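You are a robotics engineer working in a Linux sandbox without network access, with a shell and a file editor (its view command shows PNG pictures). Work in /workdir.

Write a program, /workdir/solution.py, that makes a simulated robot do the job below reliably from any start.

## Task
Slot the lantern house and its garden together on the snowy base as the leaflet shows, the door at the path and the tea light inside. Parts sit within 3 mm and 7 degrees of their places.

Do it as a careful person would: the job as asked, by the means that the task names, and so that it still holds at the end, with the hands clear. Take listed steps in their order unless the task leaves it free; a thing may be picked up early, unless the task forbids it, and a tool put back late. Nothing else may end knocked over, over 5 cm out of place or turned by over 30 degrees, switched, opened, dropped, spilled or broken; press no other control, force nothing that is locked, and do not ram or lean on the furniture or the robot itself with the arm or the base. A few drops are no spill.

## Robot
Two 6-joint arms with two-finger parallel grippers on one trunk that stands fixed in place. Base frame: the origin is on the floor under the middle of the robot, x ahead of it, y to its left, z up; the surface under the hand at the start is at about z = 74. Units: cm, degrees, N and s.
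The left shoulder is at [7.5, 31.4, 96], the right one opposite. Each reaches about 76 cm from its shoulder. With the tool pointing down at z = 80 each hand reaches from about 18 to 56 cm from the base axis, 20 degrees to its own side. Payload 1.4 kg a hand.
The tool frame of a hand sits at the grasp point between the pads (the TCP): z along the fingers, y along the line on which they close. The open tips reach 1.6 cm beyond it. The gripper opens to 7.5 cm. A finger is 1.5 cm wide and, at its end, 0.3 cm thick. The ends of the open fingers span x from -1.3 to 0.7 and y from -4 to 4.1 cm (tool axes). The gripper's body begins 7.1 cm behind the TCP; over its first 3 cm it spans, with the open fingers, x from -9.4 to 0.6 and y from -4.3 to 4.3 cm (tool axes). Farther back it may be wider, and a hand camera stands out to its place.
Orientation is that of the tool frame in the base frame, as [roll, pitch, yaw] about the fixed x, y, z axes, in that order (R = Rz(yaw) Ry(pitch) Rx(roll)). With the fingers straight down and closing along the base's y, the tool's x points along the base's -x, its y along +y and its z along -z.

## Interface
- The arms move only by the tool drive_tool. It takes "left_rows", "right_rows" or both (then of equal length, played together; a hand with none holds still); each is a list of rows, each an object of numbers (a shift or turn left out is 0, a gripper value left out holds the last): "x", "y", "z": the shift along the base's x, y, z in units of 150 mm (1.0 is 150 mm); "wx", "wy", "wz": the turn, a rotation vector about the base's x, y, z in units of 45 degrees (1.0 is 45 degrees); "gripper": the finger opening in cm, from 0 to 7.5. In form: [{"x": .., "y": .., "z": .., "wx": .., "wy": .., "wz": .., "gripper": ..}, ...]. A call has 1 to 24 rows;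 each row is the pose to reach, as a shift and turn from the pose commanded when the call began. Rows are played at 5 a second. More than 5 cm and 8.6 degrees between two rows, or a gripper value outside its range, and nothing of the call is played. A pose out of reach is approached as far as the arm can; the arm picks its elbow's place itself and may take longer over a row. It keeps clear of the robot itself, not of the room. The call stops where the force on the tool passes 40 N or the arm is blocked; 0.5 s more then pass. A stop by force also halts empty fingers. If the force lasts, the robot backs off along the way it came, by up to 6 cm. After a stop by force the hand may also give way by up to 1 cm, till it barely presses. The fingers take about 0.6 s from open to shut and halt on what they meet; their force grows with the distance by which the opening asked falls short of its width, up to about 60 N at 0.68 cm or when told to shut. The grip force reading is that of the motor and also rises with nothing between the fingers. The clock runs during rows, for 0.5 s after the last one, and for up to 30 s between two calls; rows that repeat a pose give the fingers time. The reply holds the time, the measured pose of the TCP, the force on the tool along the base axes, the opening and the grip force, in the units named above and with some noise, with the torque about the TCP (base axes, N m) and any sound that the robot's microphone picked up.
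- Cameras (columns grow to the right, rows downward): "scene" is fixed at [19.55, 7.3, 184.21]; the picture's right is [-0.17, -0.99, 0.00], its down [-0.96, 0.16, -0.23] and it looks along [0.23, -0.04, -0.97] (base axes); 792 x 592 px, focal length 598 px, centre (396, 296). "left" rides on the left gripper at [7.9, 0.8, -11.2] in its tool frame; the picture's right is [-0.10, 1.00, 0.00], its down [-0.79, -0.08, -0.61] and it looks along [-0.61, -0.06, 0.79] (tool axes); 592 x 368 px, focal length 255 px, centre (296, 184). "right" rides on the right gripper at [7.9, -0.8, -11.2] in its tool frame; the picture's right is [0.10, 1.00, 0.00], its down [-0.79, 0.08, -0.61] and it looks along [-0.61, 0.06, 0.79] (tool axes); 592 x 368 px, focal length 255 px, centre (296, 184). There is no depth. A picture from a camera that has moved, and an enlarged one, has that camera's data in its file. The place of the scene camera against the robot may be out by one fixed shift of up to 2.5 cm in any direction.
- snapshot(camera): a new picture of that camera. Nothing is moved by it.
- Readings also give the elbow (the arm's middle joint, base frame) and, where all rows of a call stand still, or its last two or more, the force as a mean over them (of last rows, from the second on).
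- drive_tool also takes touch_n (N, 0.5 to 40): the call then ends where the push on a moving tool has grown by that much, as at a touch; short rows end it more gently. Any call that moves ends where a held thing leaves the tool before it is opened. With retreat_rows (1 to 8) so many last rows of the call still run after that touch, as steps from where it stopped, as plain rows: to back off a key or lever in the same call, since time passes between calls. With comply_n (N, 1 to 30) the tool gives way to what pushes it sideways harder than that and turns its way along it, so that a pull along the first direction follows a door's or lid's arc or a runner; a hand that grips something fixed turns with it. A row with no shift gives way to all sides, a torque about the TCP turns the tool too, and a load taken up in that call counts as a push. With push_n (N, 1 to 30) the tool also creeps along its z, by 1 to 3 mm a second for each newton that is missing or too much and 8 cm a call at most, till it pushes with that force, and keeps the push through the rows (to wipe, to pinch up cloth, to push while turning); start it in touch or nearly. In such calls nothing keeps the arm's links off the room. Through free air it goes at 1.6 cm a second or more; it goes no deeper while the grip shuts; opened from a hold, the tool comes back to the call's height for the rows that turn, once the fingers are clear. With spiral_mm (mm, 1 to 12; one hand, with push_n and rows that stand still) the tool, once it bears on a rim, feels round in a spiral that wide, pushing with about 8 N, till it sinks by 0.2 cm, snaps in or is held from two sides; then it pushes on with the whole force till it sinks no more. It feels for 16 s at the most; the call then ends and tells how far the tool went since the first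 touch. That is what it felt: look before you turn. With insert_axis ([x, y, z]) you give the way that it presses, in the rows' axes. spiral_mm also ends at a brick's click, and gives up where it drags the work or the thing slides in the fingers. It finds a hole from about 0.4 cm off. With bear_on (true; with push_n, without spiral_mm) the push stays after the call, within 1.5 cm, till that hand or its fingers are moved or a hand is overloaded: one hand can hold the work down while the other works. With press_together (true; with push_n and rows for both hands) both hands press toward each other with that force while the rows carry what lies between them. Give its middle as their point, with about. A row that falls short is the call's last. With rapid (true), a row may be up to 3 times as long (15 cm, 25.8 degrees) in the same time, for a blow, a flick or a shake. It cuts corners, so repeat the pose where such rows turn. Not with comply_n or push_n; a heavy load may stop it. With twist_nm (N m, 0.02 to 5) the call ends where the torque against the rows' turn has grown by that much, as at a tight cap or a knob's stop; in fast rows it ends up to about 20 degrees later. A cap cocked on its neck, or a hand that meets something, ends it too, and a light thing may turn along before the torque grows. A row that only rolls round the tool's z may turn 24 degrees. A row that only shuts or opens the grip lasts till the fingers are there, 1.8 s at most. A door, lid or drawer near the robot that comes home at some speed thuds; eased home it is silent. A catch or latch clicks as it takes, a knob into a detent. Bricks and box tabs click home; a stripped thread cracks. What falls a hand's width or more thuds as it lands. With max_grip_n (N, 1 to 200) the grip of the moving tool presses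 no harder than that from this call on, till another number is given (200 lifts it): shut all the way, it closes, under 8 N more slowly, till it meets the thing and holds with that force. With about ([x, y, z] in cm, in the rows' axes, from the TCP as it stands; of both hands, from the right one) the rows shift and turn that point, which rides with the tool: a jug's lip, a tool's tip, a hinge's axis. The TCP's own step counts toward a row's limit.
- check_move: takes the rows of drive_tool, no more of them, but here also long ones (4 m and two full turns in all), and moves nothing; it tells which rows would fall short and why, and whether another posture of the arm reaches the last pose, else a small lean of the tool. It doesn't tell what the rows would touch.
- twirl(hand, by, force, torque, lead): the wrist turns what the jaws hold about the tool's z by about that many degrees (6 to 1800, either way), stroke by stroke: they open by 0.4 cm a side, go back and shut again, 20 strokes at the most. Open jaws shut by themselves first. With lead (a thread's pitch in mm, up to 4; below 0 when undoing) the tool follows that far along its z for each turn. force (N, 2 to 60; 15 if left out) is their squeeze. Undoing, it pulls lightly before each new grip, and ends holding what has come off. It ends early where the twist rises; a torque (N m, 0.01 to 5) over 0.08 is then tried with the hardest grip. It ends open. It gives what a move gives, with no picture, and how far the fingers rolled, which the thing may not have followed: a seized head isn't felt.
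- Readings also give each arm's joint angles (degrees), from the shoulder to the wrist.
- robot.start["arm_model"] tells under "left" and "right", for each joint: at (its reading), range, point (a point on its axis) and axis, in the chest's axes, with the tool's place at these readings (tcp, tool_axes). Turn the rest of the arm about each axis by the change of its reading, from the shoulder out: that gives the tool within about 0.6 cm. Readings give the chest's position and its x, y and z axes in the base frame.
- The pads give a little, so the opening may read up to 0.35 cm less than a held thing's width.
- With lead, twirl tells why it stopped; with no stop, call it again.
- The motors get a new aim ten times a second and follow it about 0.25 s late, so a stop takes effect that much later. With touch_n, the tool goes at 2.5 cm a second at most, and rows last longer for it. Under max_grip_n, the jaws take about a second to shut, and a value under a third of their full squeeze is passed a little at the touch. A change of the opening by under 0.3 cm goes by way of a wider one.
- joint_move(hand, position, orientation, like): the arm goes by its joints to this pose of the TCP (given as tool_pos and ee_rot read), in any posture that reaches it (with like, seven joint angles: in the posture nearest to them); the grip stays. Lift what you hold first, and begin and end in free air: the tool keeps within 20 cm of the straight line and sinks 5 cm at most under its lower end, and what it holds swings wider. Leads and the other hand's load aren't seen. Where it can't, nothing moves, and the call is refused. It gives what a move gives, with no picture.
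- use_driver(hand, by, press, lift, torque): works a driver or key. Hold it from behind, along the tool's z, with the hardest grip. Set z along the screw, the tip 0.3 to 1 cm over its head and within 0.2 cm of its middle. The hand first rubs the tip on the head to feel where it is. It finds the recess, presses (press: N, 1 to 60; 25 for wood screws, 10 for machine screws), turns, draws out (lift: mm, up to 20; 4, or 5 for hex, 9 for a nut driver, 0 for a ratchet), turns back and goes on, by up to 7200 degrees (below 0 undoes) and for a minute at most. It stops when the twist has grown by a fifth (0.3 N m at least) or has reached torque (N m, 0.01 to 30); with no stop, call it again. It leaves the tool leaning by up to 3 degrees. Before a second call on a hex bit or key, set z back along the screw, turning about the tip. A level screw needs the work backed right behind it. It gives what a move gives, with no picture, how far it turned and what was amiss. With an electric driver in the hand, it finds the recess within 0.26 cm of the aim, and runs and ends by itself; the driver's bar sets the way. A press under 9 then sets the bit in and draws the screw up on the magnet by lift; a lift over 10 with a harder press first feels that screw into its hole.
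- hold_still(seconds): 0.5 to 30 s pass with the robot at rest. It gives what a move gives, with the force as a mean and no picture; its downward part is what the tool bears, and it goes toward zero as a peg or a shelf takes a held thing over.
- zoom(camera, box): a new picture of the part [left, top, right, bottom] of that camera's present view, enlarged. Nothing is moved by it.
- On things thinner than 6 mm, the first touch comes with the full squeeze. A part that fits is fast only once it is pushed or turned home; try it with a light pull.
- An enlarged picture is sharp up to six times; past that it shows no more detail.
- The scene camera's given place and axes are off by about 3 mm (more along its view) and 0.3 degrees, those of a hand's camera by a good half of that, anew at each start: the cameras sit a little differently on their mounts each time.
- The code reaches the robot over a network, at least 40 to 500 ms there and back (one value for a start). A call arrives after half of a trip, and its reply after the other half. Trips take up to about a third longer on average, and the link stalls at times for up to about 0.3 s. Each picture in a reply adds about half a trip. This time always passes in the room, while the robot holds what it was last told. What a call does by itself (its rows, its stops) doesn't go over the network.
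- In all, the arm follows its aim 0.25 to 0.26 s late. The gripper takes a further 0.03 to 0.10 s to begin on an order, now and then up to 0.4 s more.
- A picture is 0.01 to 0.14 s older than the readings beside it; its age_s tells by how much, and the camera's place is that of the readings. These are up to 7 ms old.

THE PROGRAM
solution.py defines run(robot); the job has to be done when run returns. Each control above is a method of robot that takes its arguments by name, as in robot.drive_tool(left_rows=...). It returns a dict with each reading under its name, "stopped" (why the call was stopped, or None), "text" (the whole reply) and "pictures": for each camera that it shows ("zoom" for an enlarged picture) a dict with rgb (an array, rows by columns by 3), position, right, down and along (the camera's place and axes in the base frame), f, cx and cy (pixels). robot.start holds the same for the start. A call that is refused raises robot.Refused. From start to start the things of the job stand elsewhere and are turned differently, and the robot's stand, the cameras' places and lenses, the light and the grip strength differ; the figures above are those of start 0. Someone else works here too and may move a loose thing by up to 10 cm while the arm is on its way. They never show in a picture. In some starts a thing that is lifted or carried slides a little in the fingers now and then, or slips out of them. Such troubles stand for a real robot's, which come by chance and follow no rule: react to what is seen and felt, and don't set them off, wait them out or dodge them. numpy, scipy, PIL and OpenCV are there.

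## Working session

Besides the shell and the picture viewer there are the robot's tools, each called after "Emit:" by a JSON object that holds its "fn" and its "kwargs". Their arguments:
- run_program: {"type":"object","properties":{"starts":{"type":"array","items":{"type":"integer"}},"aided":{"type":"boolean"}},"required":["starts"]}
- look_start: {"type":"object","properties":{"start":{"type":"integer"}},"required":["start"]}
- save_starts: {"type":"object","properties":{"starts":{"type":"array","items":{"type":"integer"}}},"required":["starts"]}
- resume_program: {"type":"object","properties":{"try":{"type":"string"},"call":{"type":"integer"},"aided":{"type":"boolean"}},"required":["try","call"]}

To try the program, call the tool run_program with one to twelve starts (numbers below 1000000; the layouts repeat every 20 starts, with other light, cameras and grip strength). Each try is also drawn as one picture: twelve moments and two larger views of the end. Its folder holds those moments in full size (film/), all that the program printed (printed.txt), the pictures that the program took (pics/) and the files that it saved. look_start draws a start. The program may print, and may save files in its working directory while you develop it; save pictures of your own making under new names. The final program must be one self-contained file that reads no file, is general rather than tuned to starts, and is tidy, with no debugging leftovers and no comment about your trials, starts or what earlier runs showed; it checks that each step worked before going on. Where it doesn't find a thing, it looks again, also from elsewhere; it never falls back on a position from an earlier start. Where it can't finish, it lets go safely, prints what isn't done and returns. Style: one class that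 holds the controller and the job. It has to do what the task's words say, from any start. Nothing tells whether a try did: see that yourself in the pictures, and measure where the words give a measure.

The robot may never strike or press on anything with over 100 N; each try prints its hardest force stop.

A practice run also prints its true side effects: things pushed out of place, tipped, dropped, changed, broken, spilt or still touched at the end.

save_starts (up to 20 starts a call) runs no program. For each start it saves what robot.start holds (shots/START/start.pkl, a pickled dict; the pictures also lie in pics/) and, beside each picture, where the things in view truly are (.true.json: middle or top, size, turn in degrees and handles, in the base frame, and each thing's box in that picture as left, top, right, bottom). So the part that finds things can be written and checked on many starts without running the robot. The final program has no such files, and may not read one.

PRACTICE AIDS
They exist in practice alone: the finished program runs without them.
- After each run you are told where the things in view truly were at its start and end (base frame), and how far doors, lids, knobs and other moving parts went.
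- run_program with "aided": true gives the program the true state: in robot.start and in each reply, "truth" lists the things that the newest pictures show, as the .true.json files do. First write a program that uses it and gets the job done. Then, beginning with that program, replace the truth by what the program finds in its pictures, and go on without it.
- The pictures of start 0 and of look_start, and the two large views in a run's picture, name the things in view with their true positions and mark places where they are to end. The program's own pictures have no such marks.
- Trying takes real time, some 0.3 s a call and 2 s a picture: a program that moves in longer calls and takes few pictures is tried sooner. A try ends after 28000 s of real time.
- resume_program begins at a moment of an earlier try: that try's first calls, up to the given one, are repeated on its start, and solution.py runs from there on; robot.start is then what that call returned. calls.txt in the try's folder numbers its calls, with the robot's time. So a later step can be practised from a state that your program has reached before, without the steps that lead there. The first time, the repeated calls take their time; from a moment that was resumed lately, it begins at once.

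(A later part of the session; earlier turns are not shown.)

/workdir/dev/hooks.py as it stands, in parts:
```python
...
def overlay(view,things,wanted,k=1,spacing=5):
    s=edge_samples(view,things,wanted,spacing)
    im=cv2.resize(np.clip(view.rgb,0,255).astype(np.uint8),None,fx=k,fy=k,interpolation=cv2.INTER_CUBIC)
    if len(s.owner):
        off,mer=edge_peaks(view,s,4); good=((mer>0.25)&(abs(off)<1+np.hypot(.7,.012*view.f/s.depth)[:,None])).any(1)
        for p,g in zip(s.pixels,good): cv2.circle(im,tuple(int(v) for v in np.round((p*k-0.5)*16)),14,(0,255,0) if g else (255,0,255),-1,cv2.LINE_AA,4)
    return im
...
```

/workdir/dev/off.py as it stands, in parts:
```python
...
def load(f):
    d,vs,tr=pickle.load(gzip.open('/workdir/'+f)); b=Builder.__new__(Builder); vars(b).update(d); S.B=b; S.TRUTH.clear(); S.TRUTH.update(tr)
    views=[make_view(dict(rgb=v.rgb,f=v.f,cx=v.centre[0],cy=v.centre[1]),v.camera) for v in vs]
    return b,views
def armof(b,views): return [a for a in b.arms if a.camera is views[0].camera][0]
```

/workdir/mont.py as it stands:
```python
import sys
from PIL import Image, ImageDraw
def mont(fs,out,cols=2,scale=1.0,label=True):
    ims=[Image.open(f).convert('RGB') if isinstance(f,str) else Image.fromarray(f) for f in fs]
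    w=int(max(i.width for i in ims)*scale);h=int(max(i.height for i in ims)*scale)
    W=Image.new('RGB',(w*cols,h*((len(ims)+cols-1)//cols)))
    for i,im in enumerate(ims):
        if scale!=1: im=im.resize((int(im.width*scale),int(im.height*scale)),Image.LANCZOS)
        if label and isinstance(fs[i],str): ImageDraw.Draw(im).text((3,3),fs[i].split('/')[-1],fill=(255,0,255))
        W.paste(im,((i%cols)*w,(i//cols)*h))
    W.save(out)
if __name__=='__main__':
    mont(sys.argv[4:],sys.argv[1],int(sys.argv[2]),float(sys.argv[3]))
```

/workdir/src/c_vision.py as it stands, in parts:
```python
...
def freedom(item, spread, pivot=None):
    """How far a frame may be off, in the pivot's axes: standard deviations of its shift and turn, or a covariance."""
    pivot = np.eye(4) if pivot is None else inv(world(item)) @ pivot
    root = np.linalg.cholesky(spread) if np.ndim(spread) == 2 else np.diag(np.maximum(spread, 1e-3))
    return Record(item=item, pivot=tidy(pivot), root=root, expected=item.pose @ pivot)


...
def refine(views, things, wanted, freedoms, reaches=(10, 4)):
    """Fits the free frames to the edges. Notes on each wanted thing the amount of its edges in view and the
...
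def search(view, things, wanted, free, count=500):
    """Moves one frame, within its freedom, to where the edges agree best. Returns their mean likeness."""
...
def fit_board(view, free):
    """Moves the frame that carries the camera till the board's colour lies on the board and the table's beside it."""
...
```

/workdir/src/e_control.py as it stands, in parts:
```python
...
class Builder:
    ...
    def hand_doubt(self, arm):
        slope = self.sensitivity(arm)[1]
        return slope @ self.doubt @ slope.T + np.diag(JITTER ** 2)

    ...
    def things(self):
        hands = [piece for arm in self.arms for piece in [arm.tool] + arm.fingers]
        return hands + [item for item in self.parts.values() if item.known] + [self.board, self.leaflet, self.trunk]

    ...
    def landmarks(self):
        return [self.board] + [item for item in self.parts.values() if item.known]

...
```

Emit:
{"fn": "run_program", "kwargs": {"starts": [0,3,7,12,14,2], "aided": true}}

```text
start 0: the program ran to its end; ended at 67 s after 34 calls; force stops 0; side effects: none; picture: runs/009_start0/film.png
truly, at the start (base frame, cm): snowy base middle [55.8, 13.0, 76.2], turned -102.0 degrees; battery tea light middle [65.5, 37.3, 76.3], turned -38.0 degrees; door wall middle [37.5, 33.5, 78.2], turned -90.0 degrees; window wall middle [43.0, 33.5, 78.2], turned -90.0 degrees; gable wall middle [40.5, -4.5, 79.5], turned 0.0 degrees; gable wall middle [40.5, -9.7, 79.5], turned 0.0 degrees; folded roof middle [37.7, -22.7, 77.9], turned 98.0 degrees; chimney middle [67.6, -13.5, 75.3], turned -64.0 degrees; tabbed tree half middle [48.5, 38.0, 78.8], turned -90.0 degrees; pointed tree half middle [38.5, -15.2, 79.0], turned 0.0 degrees; tabbed tree half middle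 [48.5, 29.5, 78.8], turned -90.0 degrees; pointed tree half middle [47.0, -15.2, 79.0], turned 0.0 degrees; picket fence middle [54.5, 37.5, 76.8], turned -90.0 degrees; snowman middle [54.5, 29.0, 78.1], turned -90.0 degrees
truly, at the end (base frame, cm): snowy base middle [55.8, 13.0, 76.2], turned -102.0 degrees; battery tea light middle [65.5, 37.3, 76.3], turned -38.0 degrees; door wall middle [37.5, 33.5, 78.2], turned -90.0 degrees; window wall middle [43.0, 33.5, 78.2], turned -90.0 degrees; gable wall middle [40.5, -4.5, 79.5], turned 0.0 degrees; gable wall middle [40.5, -9.7, 79.5], turned 0.0 degrees; folded roof middle [37.7, -22.7, 77.9], turned 98.0 degrees; chimney middle [67.6, -13.5, 75.3], turned -64.0 degrees; tabbed tree half middle [48.5, 38.0, 78.8], turned -90.0 degrees; pointed tree half middle [38.5, -15.2, 79.0], turned 0.0 degrees; tabbed tree half middle [48.5, 29.5, 78.8], turned -90.0 degrees; pointed tree half middle [47.0, -15.2, 79.0], turned 0.0 degrees; picket fence middle [54.5, 37.5, 76.8], turned -90.0 degrees; snowman middle [54.5, 29.0, 78.1], turned -90.0 degrees; teal project board middle [49.5, 12.0, 74.9], turned -90.0 degrees

start 3: the program ran to its end; ended at 63 s after 35 calls; force stops 0; side effects: none; picture: runs/009_start3/film.png
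truly, at the start (base frame, cm): snowy base middle [34.0, 11.0, 76.2], turned -3.0 degrees; battery tea light middle [50.1, 25.7, 76.2], turned 94.0 degrees; door wall middle [21.6, 29.0, 78.2], turned -88.0 degrees; window wall middle [27.1, 29.2, 78.2], turned -88.0 degrees; gable wall middle [25.9, -8.9, 79.5], turned 2.0 degrees; gable wall middle [26.0, -14.1, 79.5], turned 2.0 degrees; folded roof middle [33.2, -27.3, 77.9], turned 160.0 degrees; chimney middle [42.8, -14.1, 76.9], turned -20.0 degrees; tabbed tree half middle [32.5, 33.8, 78.8], turned -88.0 degrees; pointed tree half middle [24.2, -19.6, 79.0], turned 2.0 degrees; tabbed tree half middle [32.7, 25.4, 78.8], turned -88.0 degrees; pointed tree half middle [32.7, -19.4, 79.0], turned 2.0 degrees; picket fence middle [38.5, 33.5, 76.8], turned -88.0 degrees; snowman middle [38.8, 25.1, 78.1], turned -88.0 degrees; teal project board middle [34.3, 7.9, 74.9], turned -88.0 degrees; lantern house leaflet middle [65.6, 1.5, 87.3], turned -88.0 degrees
truly, at the end (base frame, cm): snowy base middle [34.0, 11.0, 76.2], turned -3.0 degrees; battery tea light middle [50.1, 25.7, 76.2], turned 94.0 degrees; door wall middle [21.6, 29.0, 78.2], turned -88.0 degrees; window wall middle [27.1, 29.2, 78.2], turned -88.0 degrees; gable wall middle [25.9, -8.9, 79.5], turned 2.0 degrees; gable wall middle [26.0, -14.1, 79.5], turned 2.0 degrees; folded roof middle [33.2, -27.3, 77.9], turned 160.0 degrees; chimney middle [42.8, -14.1, 76.9], turned -20.0 degrees; tabbed tree half middle [32.5, 33.8, 78.8], turned -88.0 degrees; pointed tree half middle [24.2, -19.6, 79.0], turned 2.0 degrees; tabbed tree half middle [32.7, 25.4, 78.8], turned -88.0 degrees; pointed tree half middle [32.7, -19.4, 79.0],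 turned 2.0 degrees; picket fence middle [38.5, 33.5, 76.8], turned -88.0 degrees; snowman middle [38.8, 25.1, 78.1], turned -88.0 degrees; lantern house leaflet middle [65.6, 1.5, 87.3], turned -88.0 degrees; teal project board middle [34.3, 7.9, 74.9], turned -88.0 degrees

start 7: the program ran to its end; ended at 61 s after 32 calls; force stops 0; side effects: none; picture: runs/009_start7/film.png
truly, at the start (base frame, cm): snowy base middle [45.7, 12.8, 76.2], turned 96.0 degrees; battery tea light middle [51.3, 34.7, 76.6], turned 57.0 degrees; door wall middle [27.5, 33.5, 78.2], turned -90.0 degrees; window wall middle [33.0, 33.5, 78.2], turned -90.0 degrees; gable wall middle [30.5, -4.5, 79.5], turned 0.0 degrees; gable wall middle [30.5, -9.7, 79.5], turned 0.0 degrees; folded roof middle [31.6, -23.9, 77.9], turned -164.0 degrees; chimney middle [43.8, -26.7, 76.0], turned -129.0 degrees; tabbed tree half middle [38.5, 38.0, 78.8], turned -90.0 degrees; pointed tree half middle [28.5, -15.2, 79.0], turned 0.0 degrees; tabbed tree half middle [38.5, 29.5, 78.8], turned -90.0 degrees; pointed tree half middle [37.0, -15.2, 79.0], turned 0.0 degrees; picket fence middle [44.5, 37.5, 76.8], turned -90.0 degrees; snowman middle [44.5, 29.0, 78.1], turned -90.0 degrees; teal project board middle [39.5, 12.0, 74.9], turned -90.0 degrees
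truly, at the end (base frame, cm): snowy base middle [45.7, 12.8, 76.2], turned 96.0 degrees; battery tea light middle [51.3, 34.7, 76.6], turned 57.0 degrees; door wall middle [27.5, 33.5, 78.2], turned -90.0 degrees; window wall middle [33.0, 33.5, 78.2], turned -90.0 degrees; gable wall middle [30.5, -4.5, 79.5], turned 0.0 degrees; gable wall middle [30.5, -9.7, 79.5], turned 0.0 degrees; folded roof middle [31.6, -23.9, 77.9], turned -164.0 degrees; chimney middle [43.8, -26.7, 76.0], turned -129.0 degrees; tabbed tree half middle [38.5, 38.0, 78.8], turned -90.0 degrees; pointed tree half middle [28.5, -15.2, 79.0], turned 0.0 degrees; tabbed tree half middle [38.5, 29.5, 78.8], turned -90.0 degrees; pointed tree half middle [37.0, -15.2, 79.0], turned 0.0 degrees; picket fence middle [44.5, 37.5, 76.8], turned -90.0 degrees; snowman middle [44.5, 29.0, 78.1], turned -90.0 degrees; teal project board middle [39.5, 12.0, 74.9], turned -90.0 degrees; lantern house leaflet middle [71.5, 6.0, 87.3], turned -89.0 degrees

start 12: the program ran to its end; ended at 77 s after 36 calls; force stops 0; side effects: none; picture: runs/009_start12/film.png
truly, at the start (base frame, cm): snowy base middle [35.5, 0.3, 76.2], turned 172.0 degrees; battery tea light middle [52.9, 18.5, 76.6], turned 173.0 degrees; door wall middle [28.8, 27.0, 78.2], turned -95.0 degrees; window wall middle [34.3, 26.6, 78.2], turned -95.0 degrees; gable wall middle [28.6, -11.1, 79.5], turned -5.0 degrees; gable wall middle [28.1, -16.3, 79.5], turned -5.0 degrees; folded roof middle [45.8, -18.6, 78.3], turned -95.0 degrees; chimney middle [24.6, -29.3, 75.3], turned 174.0 degrees; tabbed tree half middle [40.2, 30.6, 78.8], turned -95.0 degrees; pointed tree half middle [25.7, -21.6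, 79.0], turned -5.0 degrees; tabbed tree half middle [39.4, 22.1, 78.8], turned -95.0 degrees; pointed tree half middle [34.1, -22.3, 79.0], turned -5.0 degrees; picket fence middle [46.1, 29.6, 76.8], turned -95.0 degrees; snowman middle [45.4, 21.1, 78.1], turned -95.0 degrees; teal project board middle [38.9, 4.6, 74.9], turned -95.0 degrees; lantern house leaflet middle [71.7, -2.4, 87.3], turned -94.0 degrees
truly, at the end (base frame, cm): snowy base middle [35.5, 0.3, 76.2], turned 172.0 degrees; battery tea light middle [52.9, 18.5, 76.6], turned 173.0 degrees; gable wall middle [28.6, -11.1, 79.5], turned -5.0 degrees; gable wall middle [28.1, -16.3, 79.5], turned -5.0 degrees; folded roof middle [45.8, -18.6, 78.3], turned -95.0 degrees; chimney middle [24.6, -29.3, 75.3], turned 174.0 degrees; tabbed tree half middle [40.2, 30.6, 78.8], turned -95.0 degrees; pointed tree half middle [25.7, -21.6, 79.0], turned -5.0 degrees; tabbed tree half middle [39.4, 22.1, 78.8], turned -95.0 degrees; pointed tree half middle [34.1, -22.3, 79.0], turned -5.0 degrees; picket fence middle [46.1, 29.6, 76.8], turned -95.0 degrees; snowman middle [45.4, 21.1, 78.1], turned -95.0 degrees; teal project board middle [38.9, 4.6, 74.9], turned -95.0 degrees; lantern house leaflet middle [71.7, -2.4, 87.3], turned -94.0 degrees

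start 14: the program ran to its end; ended at 70 s after 38 calls; force stops 0; side effects: none; picture: runs/009_start14/film.png
truly, at the start (base frame, cm): snowy base middle [50.7, 1.9, 76.2], turned 115.0 degrees; battery tea light middle [61.0, 26.7, 76.2], turned -100.0 degrees; door wall middle [32.5, 23.5, 78.2], turned -90.0 degrees; window wall middle [38.0, 23.5, 78.2], turned -90.0 degrees; gable wall middle [35.5, -14.5, 79.5], turned 0.0 degrees; gable wall middle [35.5, -19.7, 79.5], turned 0.0 degrees; folded roof middle [60.3, -26.5, 77.9], turned -15.0 degrees; chimney middle [38.6, -32.5, 75.3], turned -162.0 degrees; tabbed tree half middle [43.5, 28.0, 78.8], turned -90.0 degrees; pointed tree half middle [33.5, -25.2, 79.0], turned 0.0 degrees; tabbed tree half middle [43.5, 19.5, 78.8], turned -90.0 degrees; pointed tree half middle [42.0, -25.2, 79.0], turned 0.0 degrees; picket fence middle [49.5, 27.5, 76.8], turned -90.0 degrees; snowman middle [49.5, 19.0, 78.1], turned -90.0 degrees; teal project board middle [44.5, 2.0, 74.9], turned -90.0 degrees
truly, at the end (base frame, cm): snowy base middle [50.7, 1.9, 76.2], turned 115.0 degrees; battery tea light middle [61.0, 26.7, 76.2], turned -100.0 degrees; door wall middle [32.5, 23.5, 78.2], turned -90.0 degrees; window wall middle [38.0, 23.5, 78.2], turned -90.0 degrees; gable wall middle [35.5, -14.5, 79.5], turned 0.0 degrees; gable wall middle [35.5, -19.7, 79.5], turned 0.0 degrees; folded roof middle [60.3, -26.5, 77.9], turned -15.0 degrees; chimney middle [38.6, -32.5, 75.3], turned -162.0 degrees; tabbed tree half middle [43.5, 28.0, 78.8], turned -90.0 degrees; pointed tree half middle [33.5, -25.2, 79.0], turned 0.0 degrees; tabbed tree half middle [43.5, 19.5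, 78.8], turned -90.0 degrees; pointed tree half middle [42.0, -25.2, 79.0], turned 0.0 degrees; picket fence middle [49.5, 27.5, 76.8], turned -90.0 degrees; snowman middle [49.5, 19.0, 78.1], turned -90.0 degrees; teal project board middle [44.5, 2.0, 74.9], turned -90.0 degrees

start 2: the program ran to its end; ended at 72 s after 34 calls; force stops 0; side effects: none; picture: runs/009_start2/film.png
truly, at the start (base frame, cm): snowy base middle [42.2, 1.8, 76.2], turned 46.0 degrees; battery tea light middle [49.6, 23.9, 76.6], turned -143.0 degrees; door wall middle [27.9, 23.8, 78.2], turned -89.0 degrees; window wall middle [33.4, 23.9, 78.2], turned -89.0 degrees; gable wall middle [31.4, -14.1, 79.5], turned 1.0 degrees; gable wall middle [31.5, -19.3, 79.5], turned 1.0 degrees; folded roof middle [50.1, -28.6, 77.9], turned -140.0 degrees; chimney middle [21.2, -0.1, 76.0], turned -116.0 degrees; tabbed tree half middle [38.8, 28.5, 78.8], turned -89.0 degrees; pointed tree half middle [29.6, -24.9, 79.0], turned 1.0 degrees; tabbed tree half middle [38.9, 20.0, 78.8], turned -89.0 degrees; pointed tree half middle [38.1, -24.7, 79.0], turned 1.0 degrees; picket fence middle [44.8, 28.1, 76.8], turned -89.0 degrees; snowman middle [44.9, 19.6, 78.1], turned -89.0 degrees; teal project board middle [40.2, 2.5, 74.9], turned -89.0 degrees
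truly, at the end (base frame, cm): snowy base middle [42.2, 1.8, 76.2], turned 46.0 degrees; battery tea light middle [49.6, 23.9, 76.6], turned -143.0 degrees; door wall middle [27.9, 23.8, 78.2], turned -89.0 degrees; window wall middle [33.4, 23.9, 78.2], turned -89.0 degrees; gable wall middle [31.4, -14.1, 79.5], turned 1.0 degrees; gable wall middle [31.5, -19.3, 79.5], turned 1.0 degrees; folded roof middle [50.1, -28.6, 77.9], turned -140.0 degrees; chimney middle [21.2, -0.1, 76.0], turned -116.0 degrees; tabbed tree half middle [38.8, 28.5, 78.8], turned -89.0 degrees; pointed tree half middle [29.6, -24.9, 79.0], turned 1.0 degrees; tabbed tree half middle [38.9, 20.0, 78.8], turned -89.0 degrees; pointed tree half middle [38.1, -24.7, 79.0], turned 1.0 degrees; picket fence middle [44.8, 28.1, 76.8], turned -89.0 degrees; snowman middle [44.9, 19.6, 78.1], turned -89.0 degrees; teal project board middle [40.2, 2.5, 74.9], turned -89.0 degrees; lantern house leaflet middle [69.3, 8.7, 87.3], turned -97.0 degrees
```

```bash
cd /workdir; for s in 0 3 7 12 14 2; do echo == $s; grep -v '^ *[0-9]* c[0-9]*        ' runs/009_start$s/log.txt | grep -v errors| cut -c1-150 ; done
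```

```text
== 0
  11 c6 camera left [ 0.14 -0.03 -0.32 -0.02  0.12 -0.01] [0.86 0.85]
  17 c10 camera right [ 0.1   0.04 -0.04  0.14 -0.08  0.02] [0.85 0.86]
  27 c14   reg left True [ -1.03 -12.97  -0.03  -1.24  -0.95  -1.66] sp 20.80 10.31 board 0.83/437 0.8s
  29 c14   recognise base [ 6.25 -0.25] 0.96/92 err [ 0.08 -0.1  -0.04] yaw -101.6/-102.0 tilt 0.0/0 1.1s
  40 c15   recognise roof [-16.25 -31.25] 0.19/449 err [-4.92  2.85 -0.14] yaw -11.1/98.0 tilt 5.3/6 5.6s
  53 c16   recognise roof [-8.75 22.25] 0.18/229 err [ 4.39 57.36 -0.18] yaw -170.9/98.0 tilt 5.3/6 7.3s
  59 c17   recognise tea light [-23.75 -40.25] 0.02/84 err [-40.15 -65.43  -0.47] yaw -5.2/-38.0 tilt 4.7/29 0.4s
  62 c18   recognise tea light [-23.75 -30.25] 0.14/125 err [-39.04 -54.85  -0.73] yaw -13.8/-38.0 tilt 15.8/29 0.8s
  65 c19   recognise tea light [-10.75 -38.25] 0.11/88 err [-26.19 -62.45  -0.59] yaw -4.1/-38.0 tilt 13.1/29 0.3s
  76 c22   reg right True [ 0.53  0.64  0.39 -0.73 -0.98  0.78] sp 2.93 4.03 board 0.84/238 1.6s
  86 c23   recognise roof [-15.75 -35.75] 0.90/371 err [-0.06  0.02  0.02] yaw 97.7/98.0 tilt 6.1/6 6.0s
  93 c24   recognise chimney [ 16.75 -25.75] 0.79/108 err [-0.15  0.07 -0.07] yaw 115.9/-64.0 tilt 87.6/88 1.6s
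  97 c25   recognise tea light [-26.75  20.75] 0.01/117 err [-43.17  -4.12  -0.41] yaw -2.7/-38.0 tilt 7.3/29 0.3s
 100 c26   recognise tea light [-27.25  12.75] 0.12/127 err [-43.46 -13.05  -1.18] yaw 7.5/-38.0 tilt 29.5/29 0.7s
 103 c27   recognise tea light [14.75 46.75] 0.02/54 err [-0.69 21.65 -0.48] yaw -6.7/-38.0 tilt 14.0/29 0.4s
 111 c30   reg left True [ 0.   -0.4   0.08  0.23  0.17  0.03] sp 0.45 0.50 board 0.96/633 0.5s
 115 c31   recognise tea light [14.25 24.75] 0.79/121 err [ 0.   -0.03  0.05] yaw 23.3/-38.0 tilt 27.6/29 0.8s
 125 c34   reg right True [-0.04  0.04 -0.19  0.01  0.56 -0.  ] sp 0.37 0.54 board 0.91/570 1.4s
 126 c34 END base True 0.99 err [-0.03 -0.03 -0.04] yaw -101.6/-102.0 tilt 0.0/0
 126 c34 END roof True 0.97 err [0.1  0.09 0.  ] yaw 97.9/98.0 tilt 5.4/6
 126 c34 END chimney True 1.00 err [-0.23 -0.   -0.1 ] yaw 115.6/-64.0 tilt 88.5/88
 126 c34 END tea light True 1.00 err [-0.08 -0.06  0.02] yaw 23.1/-38.0 tilt 27.6/29
 126 c34 END leaflet 1 0.87 no truth
 126 c34 stand [-49.74 -12.24   0.13] [-49.5 -12.    0. ]
== 3
  13 c6 camera left [-0.   -0.02 -0.17 -0.12  0.09  0.02] [0.79 0.82]
  21 c10 camera right [-0.12  0.14  0.05 -0.08 -0.04  0.1 ] [0.86 0.83]
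  32 c14   reg left True [-13.09  -1.58  -0.06   2.     5.07  -0.57] sp 20.81 10.31 board 0.63/671 1.7s
  36 c14   recognise base [-3.25  3.75] 0.86/177 err [-0.03  0.05  0.21] yaw -4.8/-4.9 tilt 0.0/0 2.5s
  46 c15   recognise roof [ -0.75 -29.25] 0.82/434 err [-0.06  0.43  0.35] yaw 157.8/158.1 tilt 6.0/6 4.3s
  51 c16   recognise tea light [-22.25   1.75] 0.00/130 err [-40.21 -14.3   -0.56] yaw 9.1/92.1 tilt 14.0/21 0.3s
  54 c17   recognise tea light [-19.75 -15.75] 0.06/157 err [-37.19 -33.04  -0.5 ] yaw -11.3/92.1 tilt 6.4/21 0.4s
  57 c18   recognise tea light [-19.75 -18.75] 0.06/154 err [-37.29 -35.71  -0.7 ] yaw -13.6/92.1 tilt 8.5/21 0.9s
  65 c21   reg right True [ 3.54  1.29  0.18  1.11 -0.4   4.56] sp 2.94 4.04 board 0.85/386 1.5s
  73 c22   recognise chimney [  7.25 -22.25] 1.00/102 err [-0.07 -0.06  0.02] yaw 158.0/-21.9 tilt 1.0/0 5.4s
  77 c23   recognise tea light [20.75 45.75] 0.07/69 err [ 3.62 29.23 -0.55] yaw -14.0/92.1 tilt 11.9/21 0.2s
  79 c24   recognise tea light [23.75 46.25] 0.13/65 err [ 7.36 30.79  0.36] yaw 3.9/92.1 tilt 23.1/21 0.3s
  81 c25   recognise tea light [31.25 45.75] 0.00/70 err [14.59 28.19 -0.57] yaw 7.7/92.1 tilt 8.7/21 0.5s
  89 c28   reg left True [ 0.22  0.01 -0.28 -0.16  0.5   0.15] sp 0.46 0.50 board 0.95/401 0.3s
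  92 c29   recognise tea light [ 24.75 -27.25] 0.13/110 err [  6.82 -44.42  -0.45] yaw -20.6/92.1 tilt 2.9/21 0.3s
  94 c30   recognise tea light [ 27.75 -29.75] 0.09/102 err [ 11.62 -46.99  -0.51] yaw -5.3/92.1 tilt 10.7/21 0.3s
  96 c31   recognise tea light [23.25 47.25] 0.09/57 err [ 6.5  32.33  0.06] yaw -11.0/92.1 tilt 19.0/21 0.3s
 105 c34   reg right True [ 0.05  0.27 -0.11 -0.28  0.29  0.02] sp 0.36 0.50 board 0.97/233 0.3s
 108 c35   recognise tea light [15.25 16.25] 0.74/130 err [ 0.12  0.5  -0.26] yaw 14.9/92.1 tilt 20.9/21 0.5s
 108 c35 END base True 0.99 err [-0.02 -0.16  0.21] yaw -4.9/-4.9 tilt 0.0/0
 108 c35 END roof True 0.00 err [-0.19  0.03  0.35] yaw 158.0/158.1 tilt 6.0/6
 108 c35 END chimney True 1.00 err [-0.01 -0.07  0.04] yaw 158.2/-21.9 tilt 0.4/0
 108 c35 END tea light True 0.74 err [ 0.12  0.5  -0.26] yaw 14.9/92.1 tilt 20.9/21
 108 c35 END leaflet 1 1.00 err [ 0.28  6.95 -0.05] yaw 0.0/-89.9 tilt 0.0/0
 108 c35 stand [-33.46  -6.45  -2.54] [-34.55  -6.76  -1.9 ]
== 7
  12 c6 camera left [ 0.29 -0.27 -0.2   0.12  0.01 -0.17] [0.81 0.83]
  20 c10 camera right [-0.07 -0.06  0.14  0.11  0.03  0.11] [0.84 0.87]
  30 c14   reg left True [-10.16  -8.53   0.04  -0.53   0.27   2.1 ] sp 20.80 10.31 board 0.76/667 1.5s
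  33 c14   recognise base [5.75 0.75] 0.95/133 err [-0.05  0.04  0.12] yaw 96.0/96.0 tilt 0.0/0 1.9s
  45 c15   recognise roof [-10.75 -30.75] 0.86/379 err [-0.08  0.14  0.37] yaw -163.9/-164.0 tilt 3.8/6 7.1s
  52 c16   recognise tea light [-21.75 -43.75] 0.18/133 err [-33.6  -66.55  -0.85] yaw -0.8/57.0 tilt 3.0/0 0.6s
  55 c17   recognise tea light [-22.25 -23.25] 0.10/139 err [-33.6  -45.31  -0.92] yaw 2.1/57.0 tilt 41.5/0 0.4s
  58 c18   recognise tea light [-21.75 -30.75] 0.13/141 err [-33.63 -53.41  -1.02] yaw -1.4/57.0 tilt 4.3/0 0.8s
  67 c21   reg right True [-1.19 -0.42  0.25 -1.87  0.86 -3.66] sp 2.94 4.04 board 0.93/392 1.2s
  75 c22   recognise chimney [  3.25 -38.75] 0.91/99 err [ 0.27  0.02 -0.36] yaw 51.3/-129.0 tilt 0.2/0 5.8s
  80 c23   recognise tea light [-11.25 -36.75] 0.19/71 err [-22.19 -58.27  -0.99] yaw -1.8/57.0 tilt 19.0/0 0.3s
  82 c24   recognise tea light [19.25 46.75] 0.02/65 err [ 7.61 24.19 -0.8 ] yaw 0.7/57.0 tilt 9.6/0 0.3s
  85 c25   recognise tea light [-11.25  26.75] 0.08/61 err [-24.13   4.34   0.22] yaw 9.9/57.0 tilt 29.1/0 0.3s
  93 c28   reg left True [ 0.16  0.07 -0.02 -0.09  0.03  0.12] sp 0.43 0.49 board 0.94/415 0.5s
  96 c29   recognise tea light [11.25 22.75] 0.90/124 err [ 0.02 -0.01 -0.04] yaw -10.9/57.0 tilt 0.1/0 0.4s
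 106 c32   reg right True [ 0.11 -0.21 -0.15 -0.02  0.51 -0.06] sp 0.38 0.51 board 0.90/415 0.6s
 107 c32 END base True 0.90 err [-0.06 -0.16  0.12] yaw 96.2/96.0 tilt 0.0/0
 107 c32 END roof True 0.00 err [1.26 0.25 0.52] yaw -165.3/-164.0 tilt 5.0/6
 107 c32 END chimney True 0.95 err [ 0.04 -0.   -0.24] yaw 50.8/-129.0 tilt 1.5/0
 107 c32 END tea light True 1.00 err [ 0.   -0.01 -0.03] yaw -11.0/57.0 tilt 0.6/0
 107 c32 END leaflet 1 0.73 err [ 0.21 -0.04 -0.05] yaw 1.5/-89.0 tilt 0.0/0
 107 c32 stand [-39.28 -12.13  -0.13] [-39.5 -12.    0. ]
== 12
  16 c6 camera left [-0.13 -0.08 -0.05  0.03 -0.05 -0.03] [0.85 0.86]
  24 c10 camera right [-0.2  -0.03  0.13 -0.17  0.19  0.2 ] [0.83 0.82]
  36 c14   reg left True [-6.54 -2.69 -0.01  0.24  2.82 -3.95] sp 20.80 10.31 board 0.77/590 1.7s
  39 c14   recognise base [-9.25 -4.75] 0.99/96 err [-0.03 -0.03  0.1 ] yaw 176.7/176.9 tilt 0.0/0 2.0s
  52 c15   recognise roof [-10.75  21.75] 0.14/199 err [-16.02  43.5   -0.11] yaw 179.2/-90.1 tilt 7.0/0 8.1s
  62 c16   recognise roof [ -8.75 -16.75] 0.14/180 err [-16.32   4.5   -0.07] yaw -159.8/-90.1 tilt 2.7/0 5.1s
  70 c17   recognise chimney [-11.75 -34.75] 0.85/117 err [ 0.07 -0.15 -0.22] yaw -1.2/178.9 tilt 88.0/88 2.7s
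  75 c18   recognise tea light [-18.25 -37.75] 0.10/124 err [-30.71 -53.63  -0.84] yaw 2.2/177.9 tilt 2.2/0 0.5s
  79 c19   recognise tea light [-18.75 -31.25] 0.09/137 err [-31.35 -46.5   -0.96] yaw -2.7/177.9 tilt 1.4/0 0.9s
  83 c20   recognise tea light [-24.75  -0.25] 0.02/168 err [-36.86 -15.05  -0.89] yaw -1.6/177.9 tilt 2.2/0 1.0s
  93 c23   reg right True [ 0.32 -0.52  0.15  0.42  1.64 -1.05] sp 2.94 4.04 board 0.86/439 1.3s
 103 c24   recognise roof [  4.25 -23.25] 0.87/382 err [-0.4  -0.18  0.47] yaw -91.7/-90.1 tilt 1.9/0 7.2s
 109 c25   recognise tea light [12.75 46.25] 0.01/73 err [ 0.4  31.18 -0.78] yaw -3.9/177.9 tilt 7.1/0 0.3s
 111 c26   recognise tea light [-11.25  27.25] 0.06/76 err [-23.06  11.58  -0.09] yaw 1.4/177.9 tilt 9.8/0 0.5s
 114 c27   recognise tea light [ 12.75 -23.75] 0.12/39 err [ -0.18 -39.36  -0.17] yaw -18.2/177.9 tilt 27.3/0 0.9s
 123 c30   reg left True [ 0.19  0.07 -0.16 -0.05  0.35  0.17] sp 0.44 0.50 board 0.87/475 1.0s
 126 c31   recognise tea light [ 27.75 -25.25] 0.09/95 err [ 15.32 -41.37  -0.84] yaw -26.4/177.9 tilt 28.5/0 0.3s
 128 c32   recognise tea light [ 32.75 -29.25] 0.06/85 err [ 19.72 -44.85  -0.85] yaw -13.7/177.9 tilt 8.6/0 0.3s
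 131 c33   recognise tea light [11.75 15.25] 0.94/109 err [-0.03 -0.02  0.02] yaw 0.3/177.9 tilt 1.0/0 0.4s
 141 c36   reg right True [ 0.14  0.22 -0.04 -0.1   0.25 -0.24] sp 0.37 0.51 board 0.96/318 0.5s
 141 c36 END base True 0.93 err [-0.04 -0.17  0.1 ] yaw 176.7/176.9 tilt 0.0/0
 141 c36 END roof True 0.93 err [-0.16 -0.08  0.39] yaw -90.2/-90.1 tilt 0.5/0
 141 c36 END chimney True 0.00 err [ 0.06  0.07 -0.24] yaw -1.4/178.9 tilt 88.0/88
 141 c36 END tea light True 0.84 err [-0.04  0.02  0.03] yaw 0.2/177.9 tilt 1.0/0
 141 c36 END leaflet 1 1.00 err [ 0.25  3.35 -0.05] yaw 1.1/-89.1 tilt 0.0/0
 141 c36 stand [-37.37  -7.84   4.61] [-38.41  -7.85   4.86]
== 14
  13 c6 camera left [ 0.09  0.07 -0.26 -0.05 -0.01 -0.03] [0.86 0.86]
  21 c10 camera right [-0.21 -0.07  0.06 -0.12 -0.13  0.19] [0.81 0.82]
  31 c14   reg left False [0. 0. 0. 0. 0. 0.] sp 20.80 10.31 board 0.49/388 0.9s
  42 c17   reg right True [ 0.63 -2.15  0.16 -0.71  1.2   1.99] sp 20.80 10.31 board 0.87/395 1.0s
  43 c17   recognise base [ 8.25 -3.25] 0.96/87 err [ 0.15  0.04 -0.11] yaw 115.0/115.0 tilt 0.0/0 0.9s
  55 c18   recognise roof [-10.75  23.25] 0.15/314 err [-24.85  51.91   0.23] yaw 22.0/-15.0 tilt 3.6/5 8.0s
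  64 c19   recognise chimney [ -6.25 -34.25] 0.91/167 err [ 0.1  0.2 -0.5] yaw 18.3/-162.0 tilt 88.7/88 3.9s
  69 c20   recognise tea light [-22.75  29.25] 0.00/128 err [-38.88   4.75  -0.49] yaw 7.3/-100.0 tilt 11.9/20 0.2s
  72 c21   recognise tea light [-23.75  20.25] 0.14/138 err [-40.32  -4.94  -1.33] yaw 7.6/-100.0 tilt 36.5/20 0.5s
  75 c22   recognise tea light [14.25 47.25] 0.01/71 err [-2.65 23.45 -0.29] yaw -8.8/-100.0 tilt 3.0/20 0.4s
  87 c25   reg left False [-0.  0. -0.  0.  0.  0.] sp 3.06 4.04 board 0.41/610 2.6s
  99 c28   reg right True [ 0.03  0.55 -0.13 -0.35  0.65 -0.16] sp 0.59 0.54 board 0.90/575 1.3s
 106 c29   recognise roof [ 12.75 -29.75] 0.95/346 err [-0.49  0.04  0.53] yaw 165.7/-15.0 tilt 5.1/5 3.4s
 110 c30   recognise tea light [21.25 46.75] 0.00/95 err [ 4.8  22.05 -0.5 ] yaw -2.2/-100.0 tilt 0.8/20 0.3s
 112 c31   recognise tea light [27.25 46.75] 0.00/87 err [10.72 21.65 -0.4 ] yaw -7.2/-100.0 tilt 6.7/20 0.5s
 115 c32   recognise tea light [14.75 23.25] 0.75/102 err [ 0.01  0.04 -0.03] yaw 6.1/-100.0 tilt 18.9/20 0.6s
 125 c35   reg left True [ 0.95 -0.76  0.09  0.66  0.93 -2.58] sp 2.23 3.30 board 0.93/552 1.9s
 134 c38   reg right True [-0.08 -0.01  0.02  0.02  0.19 -0.03] sp 0.17 0.40 board 0.92/529 0.5s
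 134 c38 END base True 0.96 err [-0.01 -0.02 -0.11] yaw 115.1/115.0 tilt 0.0/0
 134 c38 END roof True 0.88 err [-0.7  -0.07  0.61] yaw 166.0/-15.0 tilt 5.1/5
 134 c38 END chimney True 0.00 err [ 0.1  0.2 -0.5] yaw 18.3/-162.0 tilt 88.7/88
 134 c38 END tea light True 0.00 err [ 0.03 -0.03 -0.03] yaw 6.0/-100.0 tilt 18.7/20
 134 c38 END leaflet 1 0.65 err [ 0.15  0.39 -0.05] yaw -6.9/-97.0 tilt 0.0/0
 134 c38 stand [-44.38  -2.1    0.34] [-44.5  -2.    0. ]
== 2
  13 c6 camera left [ 0.12  0.01  0.02 -0.03  0.01 -0.05] [0.84 0.87]
  23 c10 camera right [-0.13  0.06  0.27 -0.1   0.07  0.18] [0.84 0.84]
  34 c14   reg left True [-5.87 -0.41 -0.03 -1.19 -4.06  4.35] sp 20.81 10.31 board 0.78/551 1.2s
  38 c14   recognise base [3.75 1.75] 0.97/115 err [-0.05  0.06  0.16] yaw 45.0/45.2 tilt 0.0/0 2.5s
  48 c15   recognise roof [-10.75  21.25] 0.15/232 err [-16.75  52.42   0.28] yaw -177.6/-140.8 tilt 7.7/6 6.1s
  60 c16   recognise roof [ -8.75 -16.75] 0.28/160 err [-17.69   9.92  -0.59] yaw 17.2/-140.8 tilt 10.2/6 4.5s
  69 c17   recognise chimney [-19.25  -1.25] 0.86/147 err [ 0.02 -0.16 -0.25] yaw 63.4/-116.8 tilt 0.4/0 3.3s
  75 c18   recognise tea light [-22.75 -30.75] 0.03/123 err [-32.71 -52.17  -1.24] yaw -1.5/-143.8 tilt 18.4/0 0.5s
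  78 c19   recognise tea light [-23.25 -34.25] 0.06/120 err [-32.81 -56.56  -1.13] yaw -4.2/-143.8 tilt 11.0/0 0.5s
  82 c20   recognise tea light [-22.75 -15.25] 0.13/148 err [-32.49 -35.96  -1.04] yaw -0.7/-143.8 tilt 3.7/0 0.6s
  93 c23   reg right True [-3.73 -0.86  0.31 -2.19 -3.05 -3.96] sp 2.93 4.03 board 0.88/442 1.3s
 102 c24   recognise roof [  4.25 -29.75] 0.77/322 err [-0.6   0.05  0.45] yaw -141.5/-140.8 tilt 6.1/6 6.4s
 107 c25   recognise tea light [ -8.75 -39.25] 0.00/185 err [-18.18 -60.83  -0.95] yaw 1.3/-143.8 tilt 4.6/0 0.5s
 110 c26   recognise tea light [-17.25  38.25] 0.01/114 err [-27.44  16.4   -1.03] yaw -7.6/-143.8 tilt 8.3/0 0.3s
 112 c27   recognise tea light [-21.25  17.75] 0.03/115 err [-31.89  -4.06  -0.99] yaw -7.4/-143.8 tilt 35.8/0 0.5s
 120 c30   reg left True [ 0.16  0.36  0.09 -0.3   0.11  0.05] sp 0.43 0.50 board 0.81/377 0.5s
 123 c31   recognise tea light [ 9.25 21.25] 0.90/119 err [ 0.01 -0.02  0.04] yaw -6.3/-143.8 tilt 0.1/0 1.1s
 133 c34   reg right True [ 0.14 -0.17 -0.27  0.1   0.1  -0.15] sp 0.38 0.51 board 0.88/362 0.5s
 133 c34 END base True 0.91 err [-0.06 -0.13  0.16] yaw 45.0/45.2 tilt 0.0/0
 133 c34 END roof True 0.86 err [-0.28  0.04  0.42] yaw -140.8/-140.8 tilt 5.2/6
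 133 c34 END chimney True 0.00 err [ 0.07  0.14 -0.19] yaw 64.2/-116.8 tilt 0.3/0
 133 c34 END tea light True 0.84 err [0.01 0.01 0.07] yaw -6.3/-143.8 tilt 0.7/0
 133 c34 END leaflet 1 0.53 err [ 0.24 -0.38 -0.05] yaw -7.4/-97.8 tilt 0.0/0
 133 c34 stand [-41.65  -2.06  -1.04] [-40.22  -1.94  -0.78]
```

```bash
cd /workdir; python3 - <<'E'
from dev.off import *
from mont import mont
ims=[]
for f in ['runs/009_start14/s014_reg.pk','runs/009_start14/s025_reg.pk']:
    b,v=load(f); arm=armof(b,v); hand=freedom(arm.tool,b.hand_doubt(arm)); th=b.things(); w=b.landmarks()
    fit_board(v[0],hand); ims.append(overlay(v[0],th,w,1.5))
    search(v[0],th,w,freedom(arm.tool,[.4]*3+[1.]*3),2000); refine(v,th,w,[hand],(8,4)); ims.append(overlay(v[0],th,w,1.5))
mont(ims,'/tmp/m.png',2)
E
```

```text
(no output)
```

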